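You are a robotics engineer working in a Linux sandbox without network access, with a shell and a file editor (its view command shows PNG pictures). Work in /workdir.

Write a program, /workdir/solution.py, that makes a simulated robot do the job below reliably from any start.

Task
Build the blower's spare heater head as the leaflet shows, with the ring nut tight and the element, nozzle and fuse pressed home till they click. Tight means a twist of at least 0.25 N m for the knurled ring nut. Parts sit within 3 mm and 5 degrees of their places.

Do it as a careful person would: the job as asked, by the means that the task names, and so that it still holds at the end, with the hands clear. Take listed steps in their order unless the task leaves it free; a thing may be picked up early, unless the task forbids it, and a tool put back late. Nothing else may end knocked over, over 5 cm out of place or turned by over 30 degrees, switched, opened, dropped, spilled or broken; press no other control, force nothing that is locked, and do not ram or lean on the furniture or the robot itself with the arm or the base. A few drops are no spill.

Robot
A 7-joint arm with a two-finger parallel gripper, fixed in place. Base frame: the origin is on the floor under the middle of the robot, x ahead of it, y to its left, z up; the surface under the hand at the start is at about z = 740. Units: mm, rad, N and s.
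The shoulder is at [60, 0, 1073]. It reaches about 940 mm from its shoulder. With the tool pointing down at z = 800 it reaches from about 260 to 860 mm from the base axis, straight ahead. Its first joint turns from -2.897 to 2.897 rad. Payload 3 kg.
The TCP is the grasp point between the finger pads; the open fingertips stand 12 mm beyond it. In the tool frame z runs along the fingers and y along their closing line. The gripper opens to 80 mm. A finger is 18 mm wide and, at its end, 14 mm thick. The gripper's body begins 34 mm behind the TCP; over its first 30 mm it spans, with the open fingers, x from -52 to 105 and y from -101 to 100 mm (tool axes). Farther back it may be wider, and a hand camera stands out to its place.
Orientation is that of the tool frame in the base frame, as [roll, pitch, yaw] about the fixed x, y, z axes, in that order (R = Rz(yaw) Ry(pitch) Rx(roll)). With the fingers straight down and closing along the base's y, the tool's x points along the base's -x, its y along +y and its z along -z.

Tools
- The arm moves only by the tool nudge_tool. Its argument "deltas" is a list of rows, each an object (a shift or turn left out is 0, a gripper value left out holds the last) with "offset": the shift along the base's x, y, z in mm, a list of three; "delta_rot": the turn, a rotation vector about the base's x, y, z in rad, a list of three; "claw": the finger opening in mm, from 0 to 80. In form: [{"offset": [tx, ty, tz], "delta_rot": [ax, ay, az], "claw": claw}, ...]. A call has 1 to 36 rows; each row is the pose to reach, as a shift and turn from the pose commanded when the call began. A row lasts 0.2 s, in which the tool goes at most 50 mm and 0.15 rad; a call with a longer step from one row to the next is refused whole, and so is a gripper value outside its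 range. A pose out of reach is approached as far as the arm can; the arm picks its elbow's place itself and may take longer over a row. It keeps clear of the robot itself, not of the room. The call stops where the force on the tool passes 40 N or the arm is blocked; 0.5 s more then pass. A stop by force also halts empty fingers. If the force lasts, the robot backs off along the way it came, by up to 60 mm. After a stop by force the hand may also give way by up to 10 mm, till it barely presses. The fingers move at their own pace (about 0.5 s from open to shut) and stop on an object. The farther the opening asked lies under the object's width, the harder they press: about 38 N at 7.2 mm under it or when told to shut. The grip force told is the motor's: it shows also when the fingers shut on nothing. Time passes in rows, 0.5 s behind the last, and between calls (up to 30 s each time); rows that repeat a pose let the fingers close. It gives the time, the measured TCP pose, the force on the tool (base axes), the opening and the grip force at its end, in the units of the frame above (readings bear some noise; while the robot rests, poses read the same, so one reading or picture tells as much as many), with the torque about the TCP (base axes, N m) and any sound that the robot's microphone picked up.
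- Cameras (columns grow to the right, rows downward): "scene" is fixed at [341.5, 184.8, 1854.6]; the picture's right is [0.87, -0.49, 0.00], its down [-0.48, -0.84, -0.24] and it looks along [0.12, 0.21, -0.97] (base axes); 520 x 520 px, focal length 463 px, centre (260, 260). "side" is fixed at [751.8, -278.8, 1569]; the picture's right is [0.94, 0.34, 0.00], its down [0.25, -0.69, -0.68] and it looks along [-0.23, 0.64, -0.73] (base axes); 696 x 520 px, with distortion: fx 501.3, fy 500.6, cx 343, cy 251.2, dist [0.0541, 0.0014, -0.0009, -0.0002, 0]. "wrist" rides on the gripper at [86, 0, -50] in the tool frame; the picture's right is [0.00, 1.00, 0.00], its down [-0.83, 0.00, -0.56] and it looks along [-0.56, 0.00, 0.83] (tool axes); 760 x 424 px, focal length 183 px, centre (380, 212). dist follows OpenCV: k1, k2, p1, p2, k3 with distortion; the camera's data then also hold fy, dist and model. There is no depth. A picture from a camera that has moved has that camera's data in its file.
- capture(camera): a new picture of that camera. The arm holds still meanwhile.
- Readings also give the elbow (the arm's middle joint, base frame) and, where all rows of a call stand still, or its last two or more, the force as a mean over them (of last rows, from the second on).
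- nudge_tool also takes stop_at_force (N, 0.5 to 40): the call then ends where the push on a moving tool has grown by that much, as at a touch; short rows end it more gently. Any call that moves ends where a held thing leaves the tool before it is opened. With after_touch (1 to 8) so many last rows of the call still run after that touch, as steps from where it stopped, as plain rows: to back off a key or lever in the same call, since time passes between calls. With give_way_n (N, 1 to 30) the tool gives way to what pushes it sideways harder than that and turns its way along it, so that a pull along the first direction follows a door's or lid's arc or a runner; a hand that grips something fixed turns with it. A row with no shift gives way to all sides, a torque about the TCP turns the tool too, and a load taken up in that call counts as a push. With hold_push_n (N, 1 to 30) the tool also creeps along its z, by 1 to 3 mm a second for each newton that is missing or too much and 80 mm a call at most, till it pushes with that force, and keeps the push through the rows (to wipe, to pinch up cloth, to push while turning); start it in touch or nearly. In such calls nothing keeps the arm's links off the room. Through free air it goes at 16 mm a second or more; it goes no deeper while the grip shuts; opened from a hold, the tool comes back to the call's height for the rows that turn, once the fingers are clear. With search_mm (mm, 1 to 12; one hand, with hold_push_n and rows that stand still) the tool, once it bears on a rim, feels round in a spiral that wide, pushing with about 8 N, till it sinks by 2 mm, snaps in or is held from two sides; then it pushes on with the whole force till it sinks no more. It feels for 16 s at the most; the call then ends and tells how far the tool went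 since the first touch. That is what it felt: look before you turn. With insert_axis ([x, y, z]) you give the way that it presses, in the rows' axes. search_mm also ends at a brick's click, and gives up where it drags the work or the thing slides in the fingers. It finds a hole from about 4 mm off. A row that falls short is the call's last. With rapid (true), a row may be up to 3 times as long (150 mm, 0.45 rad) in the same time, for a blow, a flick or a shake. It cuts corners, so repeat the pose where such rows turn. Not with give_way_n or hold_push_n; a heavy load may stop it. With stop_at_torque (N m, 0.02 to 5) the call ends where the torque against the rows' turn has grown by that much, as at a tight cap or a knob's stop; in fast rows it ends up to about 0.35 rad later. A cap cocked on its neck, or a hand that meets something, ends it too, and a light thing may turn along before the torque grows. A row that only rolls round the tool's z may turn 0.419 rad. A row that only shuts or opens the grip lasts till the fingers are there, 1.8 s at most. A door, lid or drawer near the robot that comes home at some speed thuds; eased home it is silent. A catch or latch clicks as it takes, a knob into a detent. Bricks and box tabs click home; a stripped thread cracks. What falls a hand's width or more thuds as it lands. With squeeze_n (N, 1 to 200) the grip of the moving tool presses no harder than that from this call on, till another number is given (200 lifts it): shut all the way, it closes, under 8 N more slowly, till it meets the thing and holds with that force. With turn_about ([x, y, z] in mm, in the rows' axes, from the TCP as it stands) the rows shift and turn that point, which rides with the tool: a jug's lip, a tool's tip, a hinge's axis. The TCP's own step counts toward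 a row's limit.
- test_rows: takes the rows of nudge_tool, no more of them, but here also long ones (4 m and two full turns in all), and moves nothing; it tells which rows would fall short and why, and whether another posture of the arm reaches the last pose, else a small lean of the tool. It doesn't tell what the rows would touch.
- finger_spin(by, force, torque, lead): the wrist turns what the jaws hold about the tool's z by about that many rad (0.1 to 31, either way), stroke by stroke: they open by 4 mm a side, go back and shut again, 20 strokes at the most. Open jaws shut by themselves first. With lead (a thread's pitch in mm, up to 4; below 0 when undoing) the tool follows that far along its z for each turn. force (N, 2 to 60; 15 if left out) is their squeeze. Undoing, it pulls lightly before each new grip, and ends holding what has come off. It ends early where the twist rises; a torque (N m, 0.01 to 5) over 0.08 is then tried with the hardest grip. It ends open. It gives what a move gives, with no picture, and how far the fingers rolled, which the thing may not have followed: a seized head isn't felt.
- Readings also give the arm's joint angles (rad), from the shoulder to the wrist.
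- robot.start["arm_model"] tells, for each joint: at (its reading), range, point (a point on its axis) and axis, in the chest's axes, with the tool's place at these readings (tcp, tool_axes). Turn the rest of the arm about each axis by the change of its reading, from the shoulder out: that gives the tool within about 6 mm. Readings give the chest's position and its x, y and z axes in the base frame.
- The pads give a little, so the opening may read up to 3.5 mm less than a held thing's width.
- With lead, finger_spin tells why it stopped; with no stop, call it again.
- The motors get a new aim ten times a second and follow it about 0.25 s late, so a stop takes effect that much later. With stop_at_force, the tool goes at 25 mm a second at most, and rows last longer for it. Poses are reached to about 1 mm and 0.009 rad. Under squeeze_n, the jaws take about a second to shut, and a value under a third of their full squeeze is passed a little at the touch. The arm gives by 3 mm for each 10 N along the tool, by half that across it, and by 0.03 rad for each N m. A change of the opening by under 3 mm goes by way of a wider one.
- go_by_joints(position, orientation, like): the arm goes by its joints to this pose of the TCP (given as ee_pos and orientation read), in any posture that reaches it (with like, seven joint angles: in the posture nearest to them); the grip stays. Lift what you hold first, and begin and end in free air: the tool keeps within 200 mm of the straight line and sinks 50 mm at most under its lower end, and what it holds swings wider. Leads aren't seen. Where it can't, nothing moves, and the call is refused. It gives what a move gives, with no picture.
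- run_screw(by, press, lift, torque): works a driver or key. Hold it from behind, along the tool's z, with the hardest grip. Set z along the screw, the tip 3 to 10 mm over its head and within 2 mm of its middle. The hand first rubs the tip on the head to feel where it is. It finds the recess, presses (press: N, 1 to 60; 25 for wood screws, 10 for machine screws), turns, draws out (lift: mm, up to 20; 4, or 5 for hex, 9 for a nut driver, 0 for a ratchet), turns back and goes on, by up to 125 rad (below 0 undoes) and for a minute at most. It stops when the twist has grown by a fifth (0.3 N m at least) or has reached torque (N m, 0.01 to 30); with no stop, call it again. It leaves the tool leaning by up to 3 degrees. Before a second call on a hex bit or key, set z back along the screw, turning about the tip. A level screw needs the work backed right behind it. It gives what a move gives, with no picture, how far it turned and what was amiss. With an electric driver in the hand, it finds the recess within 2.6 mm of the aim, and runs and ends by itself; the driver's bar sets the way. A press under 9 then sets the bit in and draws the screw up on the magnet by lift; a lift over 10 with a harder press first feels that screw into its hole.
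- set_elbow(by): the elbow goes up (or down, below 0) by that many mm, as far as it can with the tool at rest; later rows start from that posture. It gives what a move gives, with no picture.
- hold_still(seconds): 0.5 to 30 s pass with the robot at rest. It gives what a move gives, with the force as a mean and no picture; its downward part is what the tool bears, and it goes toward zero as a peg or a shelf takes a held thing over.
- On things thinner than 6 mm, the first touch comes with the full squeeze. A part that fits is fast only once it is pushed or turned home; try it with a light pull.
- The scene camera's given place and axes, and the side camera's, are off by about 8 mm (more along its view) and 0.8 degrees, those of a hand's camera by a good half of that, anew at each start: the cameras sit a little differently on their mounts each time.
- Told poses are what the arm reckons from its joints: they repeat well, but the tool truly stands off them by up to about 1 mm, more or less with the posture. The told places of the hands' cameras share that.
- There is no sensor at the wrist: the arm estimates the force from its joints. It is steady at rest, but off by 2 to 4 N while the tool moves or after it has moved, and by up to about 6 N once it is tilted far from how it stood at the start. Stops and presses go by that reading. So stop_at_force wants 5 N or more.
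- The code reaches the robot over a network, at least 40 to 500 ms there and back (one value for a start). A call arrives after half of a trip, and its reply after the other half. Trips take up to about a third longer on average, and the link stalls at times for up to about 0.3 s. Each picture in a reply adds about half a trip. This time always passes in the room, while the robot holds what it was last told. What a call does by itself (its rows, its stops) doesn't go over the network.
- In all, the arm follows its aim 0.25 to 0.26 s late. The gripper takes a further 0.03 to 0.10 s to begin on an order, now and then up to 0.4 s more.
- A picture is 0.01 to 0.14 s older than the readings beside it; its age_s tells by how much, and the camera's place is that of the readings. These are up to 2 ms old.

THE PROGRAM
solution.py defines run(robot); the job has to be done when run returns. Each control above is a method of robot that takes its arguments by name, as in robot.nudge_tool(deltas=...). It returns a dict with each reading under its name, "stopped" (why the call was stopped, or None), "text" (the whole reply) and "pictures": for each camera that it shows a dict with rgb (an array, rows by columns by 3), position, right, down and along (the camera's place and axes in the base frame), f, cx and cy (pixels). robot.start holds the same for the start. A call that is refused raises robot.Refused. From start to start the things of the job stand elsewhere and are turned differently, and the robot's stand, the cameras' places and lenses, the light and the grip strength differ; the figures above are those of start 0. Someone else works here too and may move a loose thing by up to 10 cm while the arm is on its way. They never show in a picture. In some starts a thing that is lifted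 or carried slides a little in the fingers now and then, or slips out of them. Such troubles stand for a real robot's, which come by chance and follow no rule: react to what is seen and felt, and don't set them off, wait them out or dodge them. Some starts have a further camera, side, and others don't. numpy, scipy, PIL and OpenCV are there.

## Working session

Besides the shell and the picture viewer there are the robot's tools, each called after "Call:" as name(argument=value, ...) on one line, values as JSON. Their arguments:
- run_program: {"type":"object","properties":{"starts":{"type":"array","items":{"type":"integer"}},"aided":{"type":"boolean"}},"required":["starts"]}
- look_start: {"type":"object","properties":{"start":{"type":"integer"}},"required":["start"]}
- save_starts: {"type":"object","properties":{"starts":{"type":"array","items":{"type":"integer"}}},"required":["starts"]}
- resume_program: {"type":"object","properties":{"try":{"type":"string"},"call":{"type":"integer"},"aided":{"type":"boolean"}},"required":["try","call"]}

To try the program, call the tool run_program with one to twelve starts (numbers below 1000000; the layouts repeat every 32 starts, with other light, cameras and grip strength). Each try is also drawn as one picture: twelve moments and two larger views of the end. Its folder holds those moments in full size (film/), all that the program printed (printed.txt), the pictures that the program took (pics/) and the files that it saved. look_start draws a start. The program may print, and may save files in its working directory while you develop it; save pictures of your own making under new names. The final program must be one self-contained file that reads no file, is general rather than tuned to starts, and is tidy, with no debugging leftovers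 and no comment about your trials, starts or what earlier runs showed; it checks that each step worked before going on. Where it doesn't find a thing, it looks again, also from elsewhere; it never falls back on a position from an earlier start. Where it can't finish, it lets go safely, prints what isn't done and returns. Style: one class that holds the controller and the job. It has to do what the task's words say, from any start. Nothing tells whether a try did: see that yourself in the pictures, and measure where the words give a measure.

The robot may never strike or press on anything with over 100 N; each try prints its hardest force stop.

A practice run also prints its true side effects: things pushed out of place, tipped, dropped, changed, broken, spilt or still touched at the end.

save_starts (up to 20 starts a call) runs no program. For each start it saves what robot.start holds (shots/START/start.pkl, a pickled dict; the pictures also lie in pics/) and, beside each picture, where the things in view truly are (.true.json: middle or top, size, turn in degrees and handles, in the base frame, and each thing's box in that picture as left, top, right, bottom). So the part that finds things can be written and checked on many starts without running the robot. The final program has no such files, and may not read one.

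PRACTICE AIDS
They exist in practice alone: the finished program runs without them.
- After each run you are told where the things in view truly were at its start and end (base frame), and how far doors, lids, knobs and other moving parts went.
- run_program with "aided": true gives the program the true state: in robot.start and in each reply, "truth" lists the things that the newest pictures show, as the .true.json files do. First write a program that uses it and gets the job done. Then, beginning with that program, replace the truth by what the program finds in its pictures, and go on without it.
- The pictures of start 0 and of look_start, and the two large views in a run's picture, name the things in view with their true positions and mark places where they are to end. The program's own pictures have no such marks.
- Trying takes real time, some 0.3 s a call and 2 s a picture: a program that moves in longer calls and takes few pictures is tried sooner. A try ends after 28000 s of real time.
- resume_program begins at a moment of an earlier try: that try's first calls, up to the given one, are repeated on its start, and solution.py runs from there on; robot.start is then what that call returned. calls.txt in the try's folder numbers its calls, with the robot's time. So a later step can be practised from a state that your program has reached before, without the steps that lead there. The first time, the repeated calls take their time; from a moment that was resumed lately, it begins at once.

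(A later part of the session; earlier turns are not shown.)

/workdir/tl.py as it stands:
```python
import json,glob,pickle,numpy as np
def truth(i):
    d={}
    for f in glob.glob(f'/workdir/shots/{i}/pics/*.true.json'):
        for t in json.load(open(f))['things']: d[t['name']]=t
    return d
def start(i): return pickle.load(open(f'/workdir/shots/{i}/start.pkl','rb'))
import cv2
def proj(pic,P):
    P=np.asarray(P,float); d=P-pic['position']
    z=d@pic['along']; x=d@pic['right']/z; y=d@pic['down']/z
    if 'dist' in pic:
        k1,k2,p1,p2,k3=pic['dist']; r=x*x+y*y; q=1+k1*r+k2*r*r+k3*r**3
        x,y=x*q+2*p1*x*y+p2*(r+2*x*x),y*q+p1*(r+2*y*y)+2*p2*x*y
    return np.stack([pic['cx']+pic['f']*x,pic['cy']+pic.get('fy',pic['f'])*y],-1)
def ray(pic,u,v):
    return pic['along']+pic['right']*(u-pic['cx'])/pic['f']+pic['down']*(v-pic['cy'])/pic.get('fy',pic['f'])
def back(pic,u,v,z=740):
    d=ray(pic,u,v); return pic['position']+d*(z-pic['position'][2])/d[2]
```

```bash
cd /workdir; cat src/h_job.py
```

```text
    # ---- choosing grips

    def seat(self, name, height=None):
        """The pose of a part on the housing, at its final height unless another is given."""
        place = FITTINGS[name].seat.p
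        return compose(self.things["housing"], pose(place if height is None else at_height(place, height)))

    def resting(self, name):
        """Where a part comes to rest when it is put on: the nut stops at the start of its thread."""
        return self.seat(name, NUT_REST if name == "nut" else None)

    def perches(self, name):
        """Poses of a part that has fallen onto its place and caught there: upright first, then cocked."""
        top = self.seat(name, FITTINGS[name].mouth - 2)
        return [top] + [pose(top.p - SHAPES[name].length / 7 * UP, rot(turn) @ top.R) for turn in ring(0.33, 0, 12)]

    def next_part(self):
        return next((name for name in FITTINGS if name not in self.fitted), None)

    def on_stack(self, name, frame):
        """Whether a part with that pose is in line with its place on the housing."""
        return "housing" in self.things and np.linalg.norm((frame.p - self.seat(name).p)[:2]) < 9

    def threaded(self, name, frame):
        """Whether a part with that pose is so far down on its place that it can't lean."""
        halfway = (FITTINGS[name].seat.p[2] + FITTINGS[name].mouth) / 2
        return self.on_stack(name, frame) and frame.p[2] < self.seat(name, halfway).p[2]

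    @staticmethod
    def turns(name):
        """The turns about its axis at which a part fits: the element's two pins allow only two."""
        return np.array([0, np.pi]) if name == "element" else TURNS

    def awkwardness(self, tools, lifts, opening, skip=(), close=()):
        """A cost for working at each tool pose and straight above it; infinite where it can't be done.

        The things named in `close` are measured well, so the hand may come nearer to them, as to the ground.
        """
        if len(tools) > 400:
            return np.concatenate([self.awkwardness(tools[k:k + 400], lifts, opening, skip, close)
                                   for k in range(0, len(tools), 400)])
        p, R = np.array([tool.p for tool in tools]), np.array([tool.R for tool in tools])
        solids = self.obstacles([*skip, *close])
        ground = [s for s in solids if s.p[2] + s.half[2] < TABLE_Z + 11 and s.R[2, 2] > 0.99]
        rest = [s for s in solids if not any(s is g for g in ground)]
        near = [solid for name in close for solid in placed(self.things[name], SHAPES[name].solids)]
        points = p[:, None] + hand_points(opening) @ R.swapaxes(1, 2)
        room = np.minimum(20 * clearance(ground, points), 10 * clearance(near, points))
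        for lift in np.linspace(0, lifts[-1], 2 + int(lifts[-1] // 20)):
            room = np.minimum(room, np.minimum(clearance(rest, points + lift * UP), 10 * clearance(near, points + lift * UP)))
        cost, slack, fit = np.full(len(p), np.inf), np.ones(len(p)), np.flatnonzero(room > 2.5)
        if len(fit):
            q = None
            for lift in lifts:
                q, play = postures(self.arm, p[fit], R[fit]) if q is None else settle_arm(
                    self.arm, q, p[fit] + lift * UP, R[fit], 7)
                slack[fit] = np.minimum(slack[fit], play)
                room[fit] = np.minimum(room[fit], clearance(solids + near, arm_spheres(self.arm, q), self.arm.radii) - 3)
            twist = to_polar(self.arm, p, R)[:, 5]
            cost = np.maximum(16 - room, 0) ** 2 / 30 + 40 * np.maximum(0.3 - slack, 0) ** 2 + 0.1 * np.abs(twist - 0.9)
            cost[(room <= 2.5) | (slack < 0.04)] = np.inf
        for goal in self.out_of_reach:
            cost += 5 * (np.linalg.norm((p - goal.p)[:, :2], axis=1) < 30) * (np.abs(R - goal.R).max((1, 2)) < 0.3)
        return cost

    def placings(self, name, grip, turns):
        """Tool poses that put a part, so gripped, on the housing at each turn about its axis, and their costs."""
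        fitting = FITTINGS[name]
        low = self.seat(name, self.release_height(name, grip))
        tools = [compose(turned(low, turn), inverse(grip)) for turn in turns]
        rise = self.seat(name, fitting.mouth + 25).p[2] - low.p[2]
        return tools, self.awkwardness(tools, (0, rise), fitting.width + 9, close=["housing"] + self.fitted)

    def release_height(self, name, grip):
        """The height at which the hand lets go: the nut slides the last of its way down the guard."""
        if name != "nut":
            return FITTINGS[name].release
        heights = np.arange(NUT_REST, 197.0)
        hand = (hand_points(FITTINGS[name].width) - grip.p) @ grip.R
        room = clearance(placed(pose(76 * UP), SHAPES["guard"].solids), hand + heights[:, None, None] * UP)
        return heights[min(np.flatnonzero(room < 4).max(initial=0) + 1, len(heights) - 1)]

    def plan_grasp(self, name):
        """The tool pose at which to take the part so that it can also be fitted, or None."""
        best, least = None, np.inf
        for rank, hand in enumerate(FITTINGS[name].hands):
            for frame in self.readings(name) if 0.25 * rank < least else ():
                turns = TURNS + roll_of(frame)
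                tools = [compose(turned(frame, turn), hand) for turn in turns]
                cost = self.awkwardness(tools, (0, 60), self.approach_opening(name), skip=[name]) + 0.25 * rank
                if cost.min() < least:
                    fitting = self.placings(name, inverse(hand), turns)[1]
                    cost += np.minimum(fitting, np.roll(fitting, 12)) if name == "element" else fitting.min()
                    if cost.min() < least:
                        best, least = Record(frame=frame, tool=tools[cost.argmin()], cost=cost.min()), cost.min()
        return best

    def readings(self, name):
        """The poses that describe a part as it lies: the sleeve and the disc are the same either way up."""
        frame = self.things[name]
        return [frame, upended(name, frame)] if name in ("sleeve", "disc") and tilt_of(frame) > 0.8 else [frame]

    def plan_handling(self, name):
        """Any good way to take a part that can't be fitted straight away, so as to set it down better; or None."""
        frame, opening, thing = self.things[name], self.approach_opening(name), SHAPES[name]
        (_, low), (_, high) = thing.waist
        heights = np.linspace(low, high, 3 + int((high - low) // 16))[1:]
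        options = []
        for lean, height, back in grid(np.radians([0, 20, 35, 43, 50, 70, 90, 110, 130, 155, 180]), heights, (0, 4, 7, 9.7)):
            for R in tool_axes(0.0, lean), tool_axes(0.0, -lean):
                hand = pose(height * UP - back * R[:, 2], R)
                if clearance(thing.solids, (hand.p + hand_points(opening) @ R.T)[None])[0] > 2.5:
                    strain = 0.25 * back + abs(height - thing.length / 2) / 25
                    tools = [compose(turned(frame, turn), hand) for turn in TURNS + roll_of(frame)]
                    options += [(tool, strain, hand) for tool in tools if tool.R[2, 2] < -0.5 and abs(tool.R[2, 1]) < 0.5]
        cost = self.awkwardness([tool for tool, _, _ in options], (0, 60), opening, skip=[name])
        cost += [strain for _, strain, _ in options]
        best, least, tried = None, np.inf, []
        for k in np.argsort(cost):
            tool, _, hand = options[k]
            if cost[k] < least and len(tried) < 16 and not any(hand is other for other in tried):
                tried.append(hand)
                total = cost[k] + min((rest for rest, _ in self.rests(name, inverse(hand))), default=np.inf)
                if total < least:
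                    best, least = Record(frame=frame, tool=tool, cost=total), total
        return best

    def openness(self, name, points):
        """How good level places are for a part: clear of other things and the table's edge, and within easy reach."""
        inside = (TABLE_HALF - np.abs((points - self.table.p) @ self.table.R)[:, :2]).min(1)
        room = np.minimum(clearance(self.solids([name]), (points * [1, 1, 0] + (TABLE_Z + 5) * UP)[:, None], cap=130.0), inside)
        return room - 0.3 * np.abs(np.linalg.norm((points - self.arm.shoulder)[:, :2], axis=1) - 540)

    def rests(self, name, grip):
        """Tool poses that set a part, so gripped, down on a free spot, as (cost, pose); the best first."""
        points = self.table_points(25.0)[6:-6, 6:-6].reshape(-1, 3)
        merit = self.openness(name, points)
        skin, hand = SHAPES[name].skin @ grip.R.T + grip.p, hand_points(self.approach_opening(name))
        tools, penalties = [], []
        for _ in range(3):
            spot = points[merit.argmax()]
            for (tip, penalty), side in itertools.product(RESTS[name == "element":], TURNS):
                R = tool_axes(side, lean_of(grip) + tip)
                fall = max((skin @ R[2]).min() - (hand @ R[2]).min() + 1, 0)
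                if R[2, 2] < 0.2 and fall < 12:
                    tools.append(pose(spot - at_height(skin.mean(0) @ R.T, (skin @ R[2]).min() - fall), R))
                    penalties.append(penalty + 1.5 * fall + (130 - merit.max()) / 25)
            merit[np.linalg.norm(points - spot, axis=1) < 110] = -1000
        cost = self.awkwardness(tools, (0, 60), self.approach_opening(name), skip=[name]) + penalties if tools else []
        return [(cost[k], tools[k]) for k in np.argsort(cost) if np.isfinite(cost[k])]

    def plan_rest(self):
        """The tool pose at which to set the held part down, if possible so that it can be fitted from there; or None."""
        tools = [tool for _, tool in self.rests(self.held, self.grip)]
        trial = copy.copy(self)
        for tool in tools[:1] + tools[2:40:3]:
            trial.things = {**self.things, self.held: compose(tool, self.grip)}
            if trial.plan_grasp(self.held):
                return tool
        return tools[0] if tools else None

    def plan_shove(self, name):
        """How the shut fingers can get a part out of a tight spot, pushing from behind or rolling it from above."""
        frame, thing, yaw = self.things[name], SHAPES[name], yaw_of(self.table)
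        own, core = placed(frame, thing.solids), frame.p + thing.core @ frame.R.T
        above = core[1] + np.arange(0, 120, 0.5)[:, None] * UP
        top = above[np.argmax(clearance(own, above[:, None]) > 0)]
        options = []
        for way in heading(TURNS[::2] + yaw):
            rolls = top[2] < TABLE_Z + 70 and abs(way @ frame.R[:, 2]) < 0.3
            starts = [(top - 6 * way, 30.0, 14.0, 1.0)] if rolls else []
            for target, up in itertools.product(core[:2], (-5, 2, 7)):
                behind = target - np.arange(0, 100, 2.0)[:, None] * way
                starts.append((behind[np.argmax(clearance(own, behind[:, None]) > 20)] + up * UP, 80.0, 65.0, (up + 5) / 8))
            for tip, run, moved, penalty in starts:
                gain = self.openness(name, core + moved * way).min() - self.openness(name, core).min()
                if not self.in_the_way(name, moved * way) and self.on_table(core[1] + moved * way, 30):
                    options.append(Record(tip=tip, way=way, run=run, moved=moved, cost=penalty - gain / 4))
        hands = np.array([tool_axes(side, lean) for side, lean in grid(TURNS[::2] + yaw, (0, 0.2, -0.2, 0.45, -0.45))])
        edges = -9 * np.sign(hands[:, 2:, 0].round(3)) * hands[:, :, 0]
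        best, least = None, np.inf
        for plan in sorted(options, key=lambda other: other.cost):
            plan.rolls = plan.moved < plan.run - 15
            tools = [pose(plan.tip - 12 * R[:, 2] - edge * [plan.rolls, plan.rolls, 1], R) for R, edge in zip(hands, edges)]
            cost = plan.cost + 2 * np.abs(hands[:, 2, 0])
            for part, lifts in ((0, (0, 60)), (0.5, (0,)), (1, (0, 60))):
                live = np.flatnonzero(cost < least)
                if len(live):
                    cost[live] += self.awkwardness([pose(tools[k].p + part * plan.run * plan.way, tools[k].R) for k in live],
                                                   lifts, 0.0, [name] if part or plan.rolls else []) / 3
            if cost.min() < least:
                best, least, plan.tool = plan, cost.min(), tools[cost.argmin()]
        return best

    @staticmethod
    def approach_opening(name):
        return FITTINGS[name].width + 13.0

    def nut_hold(self, hold, side):
        return compose(pose(self.seat("nut").p, rot_z(side)), hold)

    def plan_strokes(self):
        """How to hold the nut and between which sides of the tower the hand can turn it, or None."""
        sides = self.bearing(self.seat("nut").p) + np.linspace(0.5, 2 * np.pi - 0.5, 76)
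        best, merit = None, -np.inf
        for rank, hold in enumerate(NUT_HOLDS):
            tools = [self.nut_hold(hold, side) for side in sides]
            cost = self.awkwardness([lifted(tool, -1) for tool in tools], (0, 65, 130), 78.0, skip=["nut"],
                                    close=["housing", "guard"])
            q, _ = postures(self.arm, np.array([tool.p for tool in tools]), np.array([tool.R for tool in tools]))
            smooth = np.abs(np.diff(q, axis=0)).max(1) < 0.3
            for low, count in itertools.product(range(len(sides)), range(2, 22)):
                if low + count < len(sides) and smooth[low:low + count].all():
                    value = np.log(count) - 0.45 * cost[low:low + count + 1].max() - 0.15 * rank
                    if value > merit:
                        best, merit = Record(hold=hold, first=sides[low + count], last=sides[low]), value
        return best

    def workability(self, frame):
        """A cost for turning the nut and fitting the fuse if the housing stood at about that pose."""
        trial = copy.copy(self)
        trial.things = {name: place for name, place in self.things.items() if name not in FITTINGS}
        trial.things["housing"], trial.fitted = frame, ["guard", "nut", "nozzle"]
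        trial.things["guard"] = trial.seat("guard")
        plan = trial.plan_strokes()
        cost = 20.0 if plan is None else 1 / (plan.first - plan.last)
        trial.things.update({name: trial.seat(name) for name in trial.fitted})
        for turn in (0.1, -0.25):
            trial.put("housing", turned(pose(frame.p + 25 * heading(self.bearing(frame.p)), frame.R), turn))
            cost += min(10.0, *(trial.placings("fuse", inverse(hand), TURNS)[1].min() for hand in FITTINGS["fuse"].hands[:6]))
        return cost

    def in_the_way(self, name, by):
        """The things that another would push against if it slid that far along the table."""
        frame = self.things[name]
        swept = frame.p + SHAPES[name].skin @ frame.R.T + np.linspace(0, 1, 8)[:, None, None] * by
        rooms = {other: clearance(placed(place, SHAPES[other].solids), swept) for other, place in self.things.items()}
        return [other for other, room in rooms.items() if other != name and room[1:].min() < min(10, room[0] - 0.5)]

    def plan_housing(self):
        """Where to slide the housing so that the hand can work all round it, or None if it will do as it stands."""
        frame, best = self.things["housing"], None
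        least = self.workability(frame) - 1
        for way, aside in grid((50, 100, 150), (0, -0.5, 0.5, -1, 1)):
            by = -way * heading(self.bearing(frame.p) + aside)
            blocking = self.in_the_way("housing", by)
            if least > 2 and all(name in FITTINGS and name != "element" for name in blocking) and (
                    self.on_table(frame.p + by, 130)):
                cost = self.workability(pose(frame.p + by, frame.R)) + len(blocking)
                if cost < least:
                    best, least = frame.p + by, cost
        return best
```

```bash
cd /workdir; sed -n 1,240p src/i_work.py
```

```text
    # ---- taking parts and setting them down

    def confirm(self, name, view, slack=1.0):
        """Measures a thing again in one view; False if it isn't where it was, None if the view can't tell.

        A thing that was missed at this very place before, and then found there after all, just shows badly.
        """
        frame = self.things[name]
        found = self.fit(name, frame, [view], [slack, slack, 0.1, 1e-4, 1e-4, 0.004 * (name == "housing")])
        if found.count < (35 if name == "housing" else 20):
            return None
        if found.support > SEEN:
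            self.put(name, found.frame)
            return True
        before, self.missed[name] = self.missed.get(name, np.inf), frame.p
        return None if np.linalg.norm(frame.p - before) < 4 else False

    def confirm_stack(self, top, view):
        """Measures the housing and a part on it again in one view; False unless that bears their place out."""
        seen = [self.confirm("housing", view, 1.5)]
        if top != "housing":
            seen.append(self.confirm(top, view, 0.4 if seen[0] else 1.5))
        if seen == [None, True]:
            self.follow_part(top)
        return True in seen and False not in seen

    def follow_part(self, name):
        """Shifts the housing to where a part on it has just been measured."""
        measured, base = self.things[name], self.things["housing"]
        self.put("housing", pose(base.p + (measured.p - self.seat(name).p) * [1, 1, 0], base.R))
        self.things[name] = measured

    def height_of(self, name, views):
        """The height of a fitted part's foot on the housing, or None if the views don't show it."""
        found = max((self.fit(name, lifted(self.seat(name), by), views, [0.5, 0.5, 2, 1e-4, 1e-4, 1e-4]) for by in (0, 5)),
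                    key=lambda other: other.support)
        return found.frame.p[2] - self.things["housing"].p[2] if found.support > SEEN else None

    def take(self, name, grasp):
        """Grips a part and lifts it, unless it has moved or is missed."""
        hand, opening = compose(inverse(grasp.frame), grasp.tool), self.approach_opening(name)
        self.things[name] = grasp.frame
        rise = 60.0
        if self.on_stack(name, grasp.frame):
            rise = max(rise, self.seat(name, FITTINGS[name].mouth + 25).p[2] - grasp.frame.p[2])
        if not self.travel(lifted(grasp.tool, rise), opening) or self.confirm(name, self.glance()) is False:
            return
        tool = compose(self.things[name], hand)
        self.line(lifted(tool, rise))
        if self.line(tool, 5.0, stop_at_force=7):
            self.set_fingers(0.0, squeeze_n=200)
        if not self.holds(name):
            self.set_fingers(opening)
            self.shift(rise * UP, 10.0)
            return
        grip = compose(inverse(self.tool), self.things[name])
        axis = unit(grip.R[:, 2] * [1, 0, 1])
        self.held, self.grip = name, pose(grip.p * [1, 0, 1], rot(swing(grip.R[:, 2], axis)) @ grip.R)
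        self.grip_view, self.grip_width = None, self.width
        del self.things[name]
        self.shift(rise * UP, 6.0)
        if self.keeps_hold(self.glance()) and not self.on_stack(name, grasp.frame) and self.dangles(grip):
            self.lower(compose(self.tool, self.grip).p[2] - grasp.frame.p[2])

    def dangles(self, grip):
        """Whether the held part has slid so far from that grip that only its end is left between the fingers."""
        return np.linalg.norm(self.grip.p - grip.p) > 8 and inverse(self.grip).p[2] > SHAPES[self.held].waist[1][1]

    def shove(self, name):
        """Pushes or rolls a part along the table toward a freer spot; False if there is no way to."""
        plan = self.plan_shove(name)
        if plan and self.travel(lifted(plan.tool, 60), 0.0) and self.confirm(name, self.glance()) is not False:
            if plan.rolls:
                self.line(lifted(plan.tool, 6), 5.0, stop_at_force=5)
                self.shift(-8 * UP, 1.0, stop_at_force=5, free=False)
                self.shift(plan.run * plan.way, 4.0, stop_at_force=15, free=False)
            elif self.line(plan.tool, 5.0, stop_at_force=5):
                self.shift(plan.run * plan.way, 4.0, stop_at_force=6)
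                self.shift(-4 * plan.way)
            self.last_seen[name] = self.things.pop(name).p + plan.moved * plan.way
            self.shift(60 * UP, 10.0)
        return plan is not None

    def relocate(self, name):
        """Takes a part any way that the hand can and sets it down on a free spot; False if there is no way to."""
        grasp = self.plan_handling(name)
        if grasp:
            self.take(name, grasp)
            if self.held:
                self.set_down()
        return grasp is not None

    def pick_up(self, name, views, tries):
        """Takes a part so that it can be fitted, or else brings it to where that is easier."""
        loose = not self.on_stack(name, self.things[name])
        if loose and tries % 4 == 3 and self.shove(name):
            return
        known = name != "element" or tilt_of(self.things[name]) < 0.6 or self.find_pins(views)
        grasp = known and self.plan_grasp(name)
        if grasp:
            self.take(name, grasp)
        elif not (self.relocate(name) or loose and self.shove(name)):
            self.last_seen[name] = self.things.pop(name).p

    def keeps_hold(self, view):
        """Measures how the held part sits in the fingers, or notes that it is gone."""
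        if self.loaded():
            self.measure_grip(view)
            return True
        self.note_loss()
        return False

    def note_loss(self):
        """The part has left the fingers: it is to be looked for below them."""
        name, frame, self.held = self.held, compose(self.tool, self.grip), None
        self.last_seen[name] = frame.p
        if self.on_stack(name, frame):
            self.things[name] = self.perches(name)[0]
        self.set_fingers(self.approach_opening(name))

    def let_go(self, rise):
        """Opens the fingers and rises clear of the part."""
        name = self.held
        self.shift(max(self.tool.p[2] - self.aim.p[2] - 0.5, 0) * UP, free=False)
        self.things[name], self.held = compose(self.tool, self.grip), None
        self.set_fingers(FITTINGS[name].width + 9)
        self.shift(rise * UP, 12.0)

    def lower(self, by):
        """Lowers the held part by about that much, till it touches, and lets go."""
        if self.shift((6 - by) * UP, 5.0, stop_at_force=6, free=False):
            self.shift(-8 * UP, 1.0, stop_at_force=5, free=False)
        self.let_go(60.0)

    def set_down(self):
        """Puts the held part down on a free spot."""
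        for _ in range(3):
            tool = self.plan_rest()
            if tool is None:
                break
            arrived = self.travel(lifted(tool, 45))
            if not self.keeps_hold(self.glance()):
                return
            if arrived:
                lowest = (np.vstack([self.load(), hand_points(self.width)]) @ self.tool.R[2]).min() + self.tool.p[2]
                return self.lower(lowest - TABLE_Z)
        raise Trouble(f"the {self.held} can't be set down")

    # ---- putting parts on

    def foot(self):
        """Where the held part's foot is, from its place on the housing."""
        return compose(self.tool, self.grip).p - self.seat(self.held, 0).p

    def line_up(self):
        """Brings the held part over its place and measures both; gives the part's pose there, or None."""
        name, fitting = self.held, FITTINGS[self.held]
        turns, inspected = self.turns(name), False
        for _ in range(5):
            tools, cost = self.placings(name, self.grip, turns)
            cost += 0.25 * np.array([np.linalg.norm(rot_vector(tool.R @ self.aim.R.T)) for tool in tools])
            if not np.isfinite(cost.min()):
                return None
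            turn = turns[cost.argmin()]
            arrived = self.travel(compose(turned(self.seat(name, fitting.mouth + 32), turn), inverse(self.grip)))
            view = self.glance()
            if not self.keeps_hold(view):
                return None
            if arrived and (self.confirm_stack(fitting.on, view) or inspected):
                part = turned(self.seat(name, 0), turn)
                if fitting.on != "housing":
                    part.p = at_height(self.things[fitting.on].p, part.p[2])
                if gap(compose(self.tool, self.grip), lifted(part, fitting.mouth + 32)) < 12:
                    return part
            else:
                self.inspect("housing")
                inspected = True
        return None

    def sink(self, height, step, axis=None):
        """Lowers the held part's foot to that height, steering it toward the point `axis`; False if it catches."""
        by = (height - self.foot()[2]) * UP
        if axis is not None:
            off = (axis - compose(self.tool, self.grip).p)[:2]
            by[:2] = unit(off) * max(0.7 * np.linalg.norm(off) - 0.12, 0)
        return self.shift(by, step, stop_at_force=5, free=False) and self.foot()[2] < height + 1.2

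    def feed(self, part):
        """Feeds the held part down as far as a firm grip takes it, feeling round where it catches; False if it sticks."""
        name, fitting, snaps = self.held, FITTINGS[self.held], self.snaps
        end = fitting.firm or self.release_height(name, self.grip)
        self.line(compose(lifted(part, fitting.mouth + 14), inverse(self.grip)), 5.0, stop_at_force=8)
        pecks, peck = iter(PIN_PECKS if name == "element" else PECKS), np.zeros(3)
        while self.foot()[2] > end + 1.2 and self.loaded() and not (fitting.click and self.snaps > snaps):
            if not self.sink(max(self.foot()[2] - 4, end), 1.0, part.p + peck):
                before, peck = peck, next(pecks, None)
                if peck is None:
                    return False
                now, change = compose(self.aim, self.grip), peck - before
                now = pose(now.p + at_height(change, self.tool.p[2] - self.aim.p[2] + 2), now.R @ rot_z(change[2]))
                self.line(compose(now, inverse(self.grip)), 2.0)
        return self.loaded()

    def press(self, force, way):
        """Pushes down in small steps, no harder than `force` and no farther than `way`; True if something clicks."""
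        snaps, end = self.snaps, self.tool.p[2] - way
        while self.snaps == snaps and self.tool.p[2] - self.aim.p[2] < force / 2.5 and self.tool.p[2] > end:
            self.shift(-UP, free=False)
        self.shift(-UP, free=False)
        return self.snaps > snaps

    def insert(self):
        """Puts the held part on the housing; True if it is seen to have gone home."""
        name, fitting, snaps = self.held, FITTINGS[self.held], self.snaps
        part = self.line_up()
        if part is None:
            return False
        done = self.feed(part)
        if done and fitting.click:
            done = self.snaps > snaps or self.press(fitting.click, self.foot()[2] - fitting.seat.p[2] + 4)
        elif done and fitting.release < fitting.firm:
            self.set_fingers(0.0, squeeze_n=2)
            if self.sink(fitting.firm - 20, 1.5):
                self.sink(fitting.release, 3.0)
        rise = fitting.mouth + 25 - self.foot()[2]
        if not done:
            if not self.loaded():
                self.note_loss()
            self.shift(rise * UP, 4.0, free=False)
            return False
        self.let_go(rise)
        self.things[name] = self.resting(name)
        view = self.glance()
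        self.confirm("housing", view)
        return bool(self.confirm(name, view, 0.6))

    def clicks_missing(self, *more):
        return sum(FITTINGS[name].click > 0 for name in [*self.fitted, *more]) - self.snaps + self.pops
```

```bash
cd /workdir; sed -n 241,460p src/i_work.py; cat src/z_run.py
```

```text
    def is_home(self, name):
        """Whether a part, as last measured, has gone down into its place and, if it clicks, was heard to."""
        frame = self.things[name]
        return (self.on_stack(name, frame) and abs(frame.p[2] - self.resting(name).p[2]) < 5 and tilt_of(frame) < 0.08
                and not (FITTINGS[name].click and self.clicks_missing(name) > 0))

    def poke(self, name):
        """Presses a fitted part home again with a fingertip."""
        top, options = self.seat(name).p + SHAPES[name].length * UP, []
        for lean, opening, tip in (((0.7, 0.0, (-9, 0, 12)), (-0.6, 0.0, (9, 0, 12))) if name == "fuse" else
                                   ((0.0, 60.0, (0, 39.5, 12)),)):
            options += [pose(top - R @ tip, R) for R in (tool_axes(side, lean) for side in TURNS)]
        inside = ["guard"] * (name == "element")
        cost = self.awkwardness([lifted(tool, 4) for tool in options], (0, 45), opening, skip=inside,
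                                close=[part for part in ["housing", *self.fitted] if part not in inside])
        if np.isfinite(cost.min()):
            hand = compose(inverse(self.things["housing"]), options[cost.argmin()])
            arrived = self.travel(lifted(options[cost.argmin()], 45), opening)
            if arrived and self.confirm("housing", self.glance()) is not False:
                self.line(lifted(compose(self.things["housing"], hand), 5), 3.0, stop_at_force=5)
                self.press(FITTINGS[name].click, 9.0)
                self.shift(45 * UP, 5.0)

    def secure(self):
        """Presses home again whatever was heard to come loose."""
        within_reach = [name for name in self.fitted if FITTINGS[name].click and (name != "element" or "nozzle" not in self.fitted)]
        for name in within_reach[::-1] * 2:
            if self.clicks_missing() > 0:
                self.poke(name)
        if self.clicks_missing() > 0:
            raise Trouble("a part has come loose and can't be pressed home again")

    def fit_part(self, name):
        """Takes a part and puts it on, gripping it anew or finding it again as often as that needs."""
        spots, failures = [], 0
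        for _ in range(40):
            if self.held is None:
                views = self.inspect(name)
                if self.is_home(name):
                    break
                if self.clicks_missing() > 0 and not self.on_stack(name, self.things[name]):
                    self.secure()
                tries = sum(np.linalg.norm(spot - self.things[name].p) < 15 for spot in spots)
                if tries > 11:
                    raise Trouble(f"the hand can't get at the {name}")
                spots, failures = spots + [self.things[name].p], 0
                self.pick_up(name, views, tries)
            elif not np.isfinite(self.placings(name, self.grip, self.turns(name))[1].min()) or (
                    failures >= 2 and self.rests(name, self.grip)):
                self.set_down()
            elif self.insert():
                break
            else:
                spots, failures = [], failures + 1
        else:
            raise Trouble(f"the {name} can't be put on")
        self.things[name] = self.resting(name)
        self.fitted.append(name)
        self.secure()

    # ---- the ring nut

    def nut_hand(self, plan, side):
        """The hand's pose at that side of a stroke, which follows the thread."""
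        return lifted(self.nut_hold(plan.hold, side), (side - plan.last) / np.pi)

    def turn_hand(self, plan, start, end, step=0.12, **options):
        sides = np.linspace(start, end, 2 + int(abs(end - start) / step))[1:]
        return self.send([self.nut_hand(plan, side) for side in [*sides, end]], **options)

    def stroke(self, plan):
        """One turn of the nut with a light grip, which slips before it can drag the housing."""
        self.raise_elbow()
        self.set_fingers(0.0, squeeze_n=12)
        done = self.holds("nut") and self.turn_hand(plan, plan.first, plan.last, free=False)
        self.set_fingers(76.0)
        return done and self.turn_hand(plan, plan.last, plan.first, 0.14)

    def wrench(self, plan):
        """A twist with the hardest grip, bearing down on the housing; True if the nut stands firm against it.

        The torque shows in how far the arm lags behind its aim. A weak grip is levered open by the knurls instead.
        """
        self.set_fingers(0.0, squeeze_n=200)
        height, start, torques, widths = self.aim.p[2] - 2.5, self.tool, [0.0, 0.0], []
        self.shift(-2.5 * UP, free=False)
        for side in np.arange(plan.first - 0.04, max(plan.first - 0.7, plan.last - 0.01), -0.04):
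            goal = self.nut_hold(plan.hold, side)
            self.line(pose(at_height(goal.p, height), goal.R), free=False)
            torques.append((plan.first - side + rot_vector(self.tool.R @ start.R.T)[2] - 0.006) / 0.03)
            widths.append(self.width)
            firm = self.holds("nut") and (np.mean(torques[-3:]) > FIRM or self.width > min(widths) + 1.1)
            if firm:
                break
        self.shift(2.5 * UP, free=False)
        self.set_fingers(76.0)
        self.turn_hand(plan, side, plan.first)
        return firm

    def reach_nut(self, plan, inspected):
        """Brings the open fingers down round the nut; False if the housing isn't where it was."""
        if not (self.travel(lifted(self.nut_hand(plan, plan.first), 130), 76.0)
                and (self.confirm_stack("guard", self.glance()) or inspected)
                and self.line(lifted(self.nut_hand(plan, plan.first), 12), 5.0, stop_at_force=8)):
            return False
        self.confirm_stack("guard", self.glance())
        return self.line(self.nut_hand(plan, plan.first), 5.0, stop_at_force=8)

    def run_down(self, plan):
        """Turns the nut down its thread till it takes a firm twist, and takes it once more; False if it doesn't."""
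        left = np.pi * (self.things["nut"].p[2] - self.seat("nut").p[2])
        while left > -10 and self.stroke(plan):
            left -= plan.first - plan.last
            if left < 1 and self.wrench(plan) and self.wrench(plan):
                return True
        return False

    def tighten(self):
        """Screws the nut down, and makes sure by feel and by its height that it is tight."""
        for attempt in range(5):
            plan = self.plan_strokes()
            if plan is None:
                raise Trouble("the hand can't get at the ring nut")
            firm = self.reach_nut(plan, attempt > 0) and self.run_down(plan)
            self.shift(max(self.seat("nut").p[2] + 150 - self.aim.p[2], 0) * UP, 12.0)
            self.confirm("guard", self.glance(), 3.0)
            self.follow_part("guard")
            height = self.height_of("nut", self.inspect("housing"))
            self.things["nut"] = self.seat("nut", height or NUT_REST)
            self.secure()
            if firm and height and height < FITTINGS["nut"].seat.p[2] + 1.5:
                return
        raise Trouble("the ring nut can't be tightened")

    # ---- the job

    def slide_housing(self, goal):
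        """Slides the bare housing along the table to that place by its neck."""
        frame = self.things["housing"]
        hands = [pose(TOWER + 70 * UP, tool_axes(side)) for side in TURNS]
        cost = sum(self.awkwardness([compose(pose(p, frame.R), hand) for hand in hands], (0, 60), 64.0, skip=["housing"])
                   for p in np.linspace(frame.p, goal, 3))
        hand = hands[cost.argmin()]
        if not (np.isfinite(cost.min()) and self.travel(lifted(compose(frame, hand), 60), 64.0)
                and self.confirm("housing", self.glance(), 1.5) is not False):
            return
        if self.line(compose(self.things["housing"], hand), 5.0, stop_at_force=7):
            self.set_fingers(0.0, squeeze_n=200)
            self.shift(at_height(goal - self.things["housing"].p, 0), 5.0, free=False)
            self.set_fingers(64.0)
            self.put("housing", compose(self.tool, inverse(hand)))
        self.shift(60 * UP, 10.0)

    def arrange_housing(self):
        """Draws the housing nearer if the hand couldn't work at it where it stands."""
        for _ in range(3):
            goal = self.plan_housing()
            if goal is None:
                return
            for name in self.in_the_way("housing", goal - self.things["housing"].p):
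                self.inspect(name)
                self.relocate(name)
            self.slide_housing(goal)
            self.inspect("housing")

    def check(self):
        """A last look, which also takes the hand clear."""
        views = self.inspect("housing")
        for name in ("nut", "nozzle", "fuse"):
            height = self.height_of(name, views)
            if height and abs(height - FITTINGS[name].seat.p[2]) > 3:
                raise Trouble(f"the {name} isn't in its place")
        self.secure()

    def build(self):
        self.first_look()
        self.survey()
        self.arrange_housing()
        for name in FITTINGS:
            self.fit_part(name)
            self.done.append(name)
            if name == "nut":
                self.tighten()
                self.done.append("tightening")
        self.check()
        self.done.append("last check")

    def withdraw(self):
        """Sets down what is held, opens the hand and takes it up out of the way."""
        with contextlib.suppress(Trouble, self.robot.Refused):
            if self.held is not None:
                self.set_down()
        with contextlib.suppress(self.robot.Refused):
            if self.held is not None:
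                self.shift((TABLE_Z - self.aim.p[2]) * UP, 5.0, stop_at_force=5, free=False)
                self.let_go(60.0)
            self.set_fingers(max(self.opening, self.width))
            self.travel(lifted(self.aim, np.clip(1050 - self.aim.p[2], 0, 150)))

    def work(self):
        try:
            self.build()
            print("The heater head is built.")
        except (Trouble, self.robot.Refused) as trouble:
            self.withdraw()
            left = [step for step in (*FITTINGS, "tightening", "last check") if step not in self.done]
            print(f"Stopped because {trouble}. Not done: {', '.join(left)}.")


def run(robot):
    HeaterHead(robot).work()
```

```bash
cd /workdir; awk 'length>120 {print FILENAME":"FNR": "length}' src/*.py; cat src/*.py > /tmp/all.py; python - <<'E'
import ast,re,collections
src=open('/tmp/all.py').read()
t=ast.parse(src)
names=collections.Counter(re.findall(r'[A-Za-z_]\w*',src))
for n in ast.walk(t):
    if isinstance(n,(ast.FunctionDef,ast.ClassDef)) and names[n.name]<2: print('unused def',n.name)
    if isinstance(n,ast.FunctionDef):
        stores=collections.Counter(); loads=collections.Counter()
        for m in ast.walk(n):
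            if isinstance(m,ast.Name):
                (stores if isinstance(m.ctx,ast.Store) else loads)[m.id]+=1
        for a in n.args.args:
            if a.arg not in loads and a.arg!='self': print('unused arg',n.name,a.arg)
        for s in stores:
            if s not in loads and s!='_': print('unused var',n.name,s)
for n in t.body:
    if isinstance(n,ast.Assign):
        for x in n.targets:
            if names[x.id]<2: print('unused const',x.id)
attrs=collections.Counter(); st=collections.Counter()
for n in ast.walk(t):
    if isinstance(n,ast.Attribute):
        (st if isinstance(n.ctx,ast.Store) else attrs)[n.attr]+=1
    if isinstance(n,ast.Call) and getattr(n.func,'id','') in('Record','dict','shape'):
        for k in n.keywords:
            if k.arg: st[k.arg]+=1
print([a for a in st if a not in attrs])
print([n.name for n in ast.walk(t) if isinstance(n,ast.FunctionDef) and not ast.get_docstring(n)])
E
cat dev/t57.py; cat dev/t6.py; cat dev/lib.py
```

```text
src/b1_model.py:205: 130
src/b1_model.py:266: 121
src/b1_model.py:297: 121
src/b1_model.py:299: 122
src/c_table.py:123: 125
src/d_find.py:103: 122
src/f_control.py:210: 122
src/f_control.py:249: 124
src/g_look.py:49: 121
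src/g_look.py:191: 125
src/h_job.py:51: 126
src/h_job.py:59: 121
src/h_job.py:110: 125
src/h_job.py:116: 122
src/h_job.py:132: 128
src/h_job.py:154: 121
src/h_job.py:175: 124
src/h_job.py:185: 124
src/h_job.py:190: 125
src/h_job.py:231: 126
src/i_work.py:36: 123
src/i_work.py:190: 122
src/i_work.py:266: 132
src/i_work.py:381: 121
unused def __init__
['radius', 'force', 'torque', 'claw']
['unit', 'rot', 'rot_vector', 'rot_z', 'wrap', 'heading', 'at_height', 'grid', 'nearest', 'project', 'rays', 'onto_level', 'pose', 'compose', 'inverse', 'between', 'lifted', 'turned', 'yaw_of', 'tilt_of', 'column', 'placed', 'distance', 'ring', 'rod', 'segment', 'rectangle', 'turning', 'flanks', 'board', 'housing', 'upended', 'long_grips', 'hand_points', 'tool_poses', 'arm_spheres', 'settle_arm', 'from_polar', 'like_table', 'like_board', 'mount_camera', 'peak_offset', 'calibrate', 'run', 'shifted', 'misfit', 'warp', 'votes', 'layer', 'moved', '__init__', 'note', 'listen', 'shift', 'set_fingers', 'rest', 'solids', 'load', 'holds', 'loaded', 'on_table', 'table_points', 'bearing', 'fit', 'middle', 'next_part', 'approach_opening', 'nut_hold', 'clicks_missing', 'turn_hand', 'build', 'work', 'attempt', 'about']
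exec(open('/workdir/dev/lib.py').read())
d=pickle.load(open('/workdir/runs/043_start38/shots.pkl','rb'))
for lo,hi in ((204,232),(168,204)):
    job=state('043_start38',232)
    V=[shot_view(job,s) for s in d['shots'] if lo<s['n']<=hi]
    job.things.pop('guard',None); P=job.table_points(3.0)
    for s,f in job.candidates('guard',make_layers(V,P),P,['guard']):
        if tilt_of(f)>1:
            text=f'{s:.2f} {centre("guard",f)}'
            if np.linalg.norm(f.p-job.things['housing'].p)<190:
                h=job.fit_thoroughly('guard',f,nearest(V,f)); text+=f' -> {centre("guard",h.frame)} {np.degrees(tilt_of(h.frame)):.0f} {h.support:.2f}'
            print(text)
    ax=unit(np.array([-2,-45,0.]))*np.sin(0.92)-UP*np.cos(0.92); true=pose(np.array([605,63,795.])-60.5*ax,rot(swing(UP,ax)))
    h=job.fit_thoroughly('guard',true,nearest(V,true)); print('true',centre('guard',h.frame),np.degrees(tilt_of(h.frame)),h.support,h.frame.R[:,2])
job.things['guard']=h.frame
p=job.plan_grasp('guard'); print('grasp',p and p.cost)
if not p: p=job.plan_handling('guard'); print('handling',p and p.cost)
exec(open('/workdir/dev/lib.py').read())
for i in map(int,sys.argv[1:]):
    job,V,T=survey_set(i); t0=time.time(); t=job.table
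    job.table=find_table(V,t.p,yaw_of(t)+np.radians(np.arange(-2,2.1,.5)),30,4.)
    job.scan(V,job.table_points(3.0)); line=f'{i}: tab {job.table.p[:2].round()} {np.degrees(yaw_of(job.table)):.1f}'
    for name in SHAPES:
        if name not in job.things: line+=f' {name} NONE'; continue
        f=job.things[name]; e,a=error(name,f,T)
        if np.linalg.norm(e)>2.2+3*(name=='leaflet') or abs(a)>3: line+=f' {name} {e.round()}{a:.0f}'
    absent=[]
    for name in FITTINGS:
        f=pose(job.table.p+job.table.R@[-330,-100,0]); absent.append(job.fit_freely(name,f,nearest_free(V,f.p,2)).support)
    print(line,f'absent {max(absent):.2f} {time.time()-t0:.0f}s',flush=True)
    pickle.dump((job.table,job.things),open(f'/workdir/dev/world_{i}.pkl','wb'))
import sys,glob,pickle,time; sys.path.insert(0,'/workdir')
exec(compile(''.join(open(f).read() for f in sorted(glob.glob('/workdir/src/[a-i]*_*.py'))),'/workdir/dev/all.py','exec'))
open('/workdir/dev/all.py','w').write(''.join(open(f).read() for f in sorted(glob.glob('/workdir/src/[a-i]*_*.py'))))
import tl
np.set_printoptions(precision=2,suppress=True,linewidth=170)
SHORT={'heater housing':'housing','mica sleeve':'sleeve','diffuser disc':'disc','ribbed guard':'guard','heating element':'element','knurled ring nut':'nut','copper nozzle':'nozzle','thermal fuse':'fuse','heater leaflet':'leaflet','element board':'eboard','guard board':'gboard'}
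def short(T): return {SHORT.get(k,k):v for k,v in T.items()}
class Stub:
    def __init__(s,start): s.start=start
def shot_view(job,s):
    v=make_view(s['pic']); v.tool=pose(s['ee_pos'],Rotation.from_euler('xyz',s['orientation']).as_matrix())
    v.free=hand_mask(v,job.mount,s['width']); mount_camera([v],job.mount); v.tone=table_tone(v,job.table_points(20.)); v.rgb=s['pic']['rgb']; v.truth=short(s.get('truth',{})); v.n=s.get('n')
    return v
def load(run,n=None):
    d=pickle.load(open(glob.glob(f'/workdir/runs/{run}')[0]+'/shots.pkl','rb'))
    job=HeaterHead(Stub(d['start'])); job.first_look()
    V=[shot_view(job,s) for s in d['shots'][:n] if s['cam']=='wrist']
    return job,V,d
def sheet(ims,cols,name='a'):
    h=max(i.shape[0] for i in ims); w=max(i.shape[1] for i in ims)
    ims=[np.pad(i,((0,h-i.shape[0]),(0,w-i.shape[1]),(0,0))) for i in ims]; ims+=[ims[0]*0]*(-len(ims)%cols)
    cv2.imwrite(f'/workdir/v/{name}.png',np.vstack([np.hstack(ims[r:r+cols]) for r in range(0,len(ims),cols)])[:,:,::-1])
def survey_set(i):
    """calibrated survey views of layout i, with truth"""
    import os
    f=f'/workdir/dev/cache_{i}.pkl'
    run=f'018_start{i}' if i<12 else f'019_start{i}'
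    job,V,d=load(run)
    if os.path.exists(f): job.mount=pose(*pickle.load(open(f,'rb'))); mount_camera(V,job.mount)
    else:
        job.mount=calibrate(V,job.mount,job.table_points(1.5)); pickle.dump((job.mount.p,job.mount.R),open(f,'wb'))
    T=short(tl.truth(i)); T.update(short(d['truth']))
    return job,V,T
def crop(v,c,half,size=130,img=None):
    u=project(v,np.array(c,float)); s=half*v.K[0,0]/max((c-v.o)@v.A[:,2],1)
    M=np.array([[size/2/s,0,size/2-u[0]*size/2/s],[0,size/2/s,size/2-u[1]*size/2/s]])
    return cv2.warpAffine(v.rgb if img is None else img,M,(size,size),flags=cv2.INTER_CUBIC),M
def nearest_free(V,c,n):
    ok=[v for v in V if sample(v.free,project(v,np.array(c,float))[None])[0]>.9]
    return sorted(ok,key=lambda v:np.linalg.norm(v.o-c))[:n]
LONG={'element board':'eboard','guard board':'gboard'}
def centre(name,f):
    if name=='leaflet': return f.p+f.R@[94,0,133]
    if 'board' in name: return f.p+[0,0,17 if name[0]=='e' else 15]
    if name=='housing': return f.p+[0,0,38]
    return f.p+f.R[:,2]*SHAPES[name].length/2
def error(name,f,T):
    t=T.get(LONG.get(name,name))
    if t is None: return np.zeros(3),0.
    e=centre(name,f)-t['centre']
    if hasattr(SHAPES[name],'length'): return e,np.degrees(tilt_of(f))-t['tilt']
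    return e,np.degrees(wrap(yaw_of(f)-np.radians(t['yaw']+90*(name=='leaflet'))))
def overlay(v,name,f,half,size=260,solids=()):
    im,M=crop(v,centre(name,f),half,size); im=np.clip(im*(110/max(np.median(im),30)),0,255).astype(np.uint8)
    P,_=outline(SHAPES[name],f,v,solids)
    for u in project(v,P)@M[:,:2].T+M[:,2]: cv2.circle(im,tuple(int(k*8) for k in u),6,(255,0,255),-1,cv2.LINE_AA,3)
    return im
def old(job,run):
    out=[]
    for s in pickle.load(open(f'/workdir/runs/{run}_start1/shots.pkl','rb'))['shots']:
        s=dict(s,ee_pos=s['p'],orientation=Rotation.from_matrix(s['R']).as_euler('xyz')); s['width']=s.get('width') or 80.
        out.append(shot_view(job,s)); out[-1].tag=s['tag']
    return out
def true_pose(name,t):
    return pose(at_height(t['centre'],t['foot_top_z'][0]),rot_z(np.radians(t['yaw'])))
def crisp_at(v,P,Tn):
    px=project(v,P); n=unit(project(v,P+Tn)-px)[:,::-1]*[1,-1]
    return edge_profiles(v,px,n,np.array([0.]))[:,0]
def hough(S,cases,rs,zs,half=1.2):
    """edge vote for rims (near and far half apart) and for upright silhouettes"""
    out=np.zeros((3,len(zs),len(rs))); Z,Rr=np.meshgrid(zs,rs,indexing='ij'); n=0
    for f,W in cases:
        for v in W:
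            eye=(v.o-f.p)@f.R; a0=np.arctan2(eye[1],eye[0]); n+=1
            for k,angs in enumerate((np.linspace(-1.5,1.5,13),np.pi+np.linspace(-1.5,1.5,13))):
                for a in a0+angs:
                    P=(Rr.reshape(-1,1)*heading(a)+Z.reshape(-1,1)*UP)@f.R.T+f.p
                    out[k]+=crisp_at(v,P,f.R@heading(a+np.pi/2)).reshape(Z.shape)/13
            for s in (-1,1):
                P=(Rr.reshape(-1,1)*heading(a0+s*np.arccos(Rr.ravel()/np.hypot(*eye[:2])))+Z.reshape(-1,1)*UP)@f.R.T+f.p
                out[2]+=crisp_at(v,P,f.R[:,2]).reshape(Z.shape)/2
    return out/n
def peaks(m,rs,zs,n=5):
    k=np.flatnonzero(m==cv2.dilate(m,np.ones((9,9)))); k=k[np.argsort(-m.flat[k])[:n]]
    return ' '.join(f'({rs[i%len(rs)]:.1f},{zs[i//len(rs)]:.1f}:{100*m.flat[i]:.0f})' for i in k)
def world(i):
    """job with things placed from the survey (layouts < 22) or from the truth"""
    job=HeaterHead(Stub(tl.start(i)))
    if i<22: job.table,job.things=pickle.load(open(f'/workdir/dev/world_{i}.pkl','rb')); return job
    job.first_look(); T=short(tl.truth(i))
    for name in SHAPES:
        t=T.get(LONG.get(name,name))
        if t is None: continue
        y=np.radians(t['yaw'])
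        if name=='leaflet': job.things[name]=pose(at_height(t['centre'],740)-94*heading(y+np.pi/2),rot_z(y+np.pi/2))
        elif name in FITTINGS and t['tilt']>45:
            R=rot_z(y)@rot([0,np.pi/2,0]); job.things[name]=pose(np.array(t['centre'])-R[:,2]*SHAPES[name].length/2,R)
        elif name in FITTINGS: job.things[name]=pose(np.array(t['centre'])-UP*(SHAPES[name].length/2-(t['tilt']>3)*3),rot_z(y))
        else: job.things[name]=pose(at_height(t['centre'],740),rot_z(y))
    if 'leaflet' not in job.things: job.things['leaflet']=compose(job.table,pose([130,300,0]))
    return job
def shots(run,keep=None):
    """views of a traced run with their notes"""
    d=pickle.load(open(glob.glob(f'/workdir/runs/{run}')[0]+'/shots.pkl','rb')); out=[]
    job=HeaterHead(Stub(d['start']))
    S=[s for s in d['shots'] if 'notes' in s]
    if keep: S=[s for i,s in enumerate(S) if keep(S,i)]
    for s in S:
        N=s['notes']; v=make_view(s['pic']); v.rgb=s['pic']['rgb']; v.tool=pose(s['ee_pos'],Rotation.from_euler('xyz',s['orientation']).as_matrix())
        v.mount=pose(*N[-1]['mount']); v.width=s['width']; v.free=hand_mask(v,v.mount,v.width); mount_camera([v],v.mount); v.notes=N; v.n=s['n']; v.truth=short(s['truth']); v.held=N[0]['held']
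        v.grip=N[0]['grip'] and pose(*N[0]['grip']); v.things={k:pose(*f) for k,f in N[-1]['things'].items()}; v.fitted=N[-1]['fitted']
        out.append(v)
    return out
def first_grips(runs):
    out={}
    for r in runs:
        last=None
        for v in shots(r):
            if v.held and v.held!=last: out.setdefault(v.held,[]).append(v)
            last=v.held
    return out
def state(run,n):
    """job as it was at the last noted picture up to call n"""
    d=pickle.load(open(glob.glob(f'/workdir/runs/{run}')[0]+'/shots.pkl','rb'))
    job=HeaterHead(Stub(d['start'])); s=[s for s in d['shots'] if 'notes' in s and s['n']<=n][-1]; N=s['notes'][-1]
    job.things={k:pose(*f) for k,f in N['things'].items()}; job.fitted=N['fitted']; job.held=N['held']; job.grip=N['grip'] and pose(*N['grip']); job.mount=pose(*N['mount']); job.last_seen=dict(N.get('last_seen',{}))
    job.tool=job.aim=pose(s['ee_pos'],Rotation.from_euler('xyz',s['orientation']).as_matrix()); job.width=s['width']; job.truth=short(s['truth'])
    if 'table' in N: job.table=pose(*N['table'])
    else:
        job.first_look(); V=[shot_view(job,s) for s in d['shots'][:8]]
        job.table=find_table(V,job.table.p,yaw_of(job.table)+np.radians(np.arange(-2,2.1,0.5)),30,4.0)
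    return job
def why(job,tools,lifts,opening,skip=(),close=()):
    p,R=np.array([t.p for t in tools]),np.array([t.R for t in tools]); pts=p[:,None]+hand_points(opening)@R.swapaxes(1,2)
    solids=job.obstacles([*skip,*close]); near=[s for n in close for s in placed(job.things[n],SHAPES[n].solids)]
    hn=np.min([clearance(near,pts+l*UP) for l in np.linspace(0,lifts[-1],4)],0); hs=np.min([clearance(solids,pts+l*UP) for l in np.linspace(0,lifts[-1],4)],0)
    q,sl=postures(job.arm,p,R); ar=clearance(solids+near,arm_spheres(job.arm,q),job.arm.radii)
    return hn,hs,ar,sl,q
def cases(*files):
    for f in files:
        for c in pickle.load(open(f,'rb')):
            c.W=[Record(**{**vars(w),'free':w.free.astype(np.float32)},log=np.log(w.rgb.astype(np.float32)+8),soft=cv2.GaussianBlur(w.rgb.astype(np.float32),(0,0),.6),maps={}) for w in c.W]
            c.job=HeaterHead.__new__(HeaterHead); c.job.things=c.things; c.job.fitted=c.fitted; c.job.last_seen=dict(c.last_seen); c.job.table=c.table; c.job.held=None
            yield c
def grip_view(q,s):
    pic=dict(s.pic); pic['rgb']=cv2.imdecode(pic['rgb'],1); v=make_view(pic); v.rgb=pic['rgb']; v.tool=s.tool; mount_camera([v],q.mount)
    v.free=hand_mask(v,q.mount,s.width,[piece@s.before.R.T+s.before.p for piece in SHAPES[q.name].pieces])
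    v.tone=table_tone(v,plan_points(s.table[0],yaw_of(pose(*s.table)),TABLE_HALF-10,20.) if s.table else plan_points(s.tool.p,0.,300,20.)); return v
```

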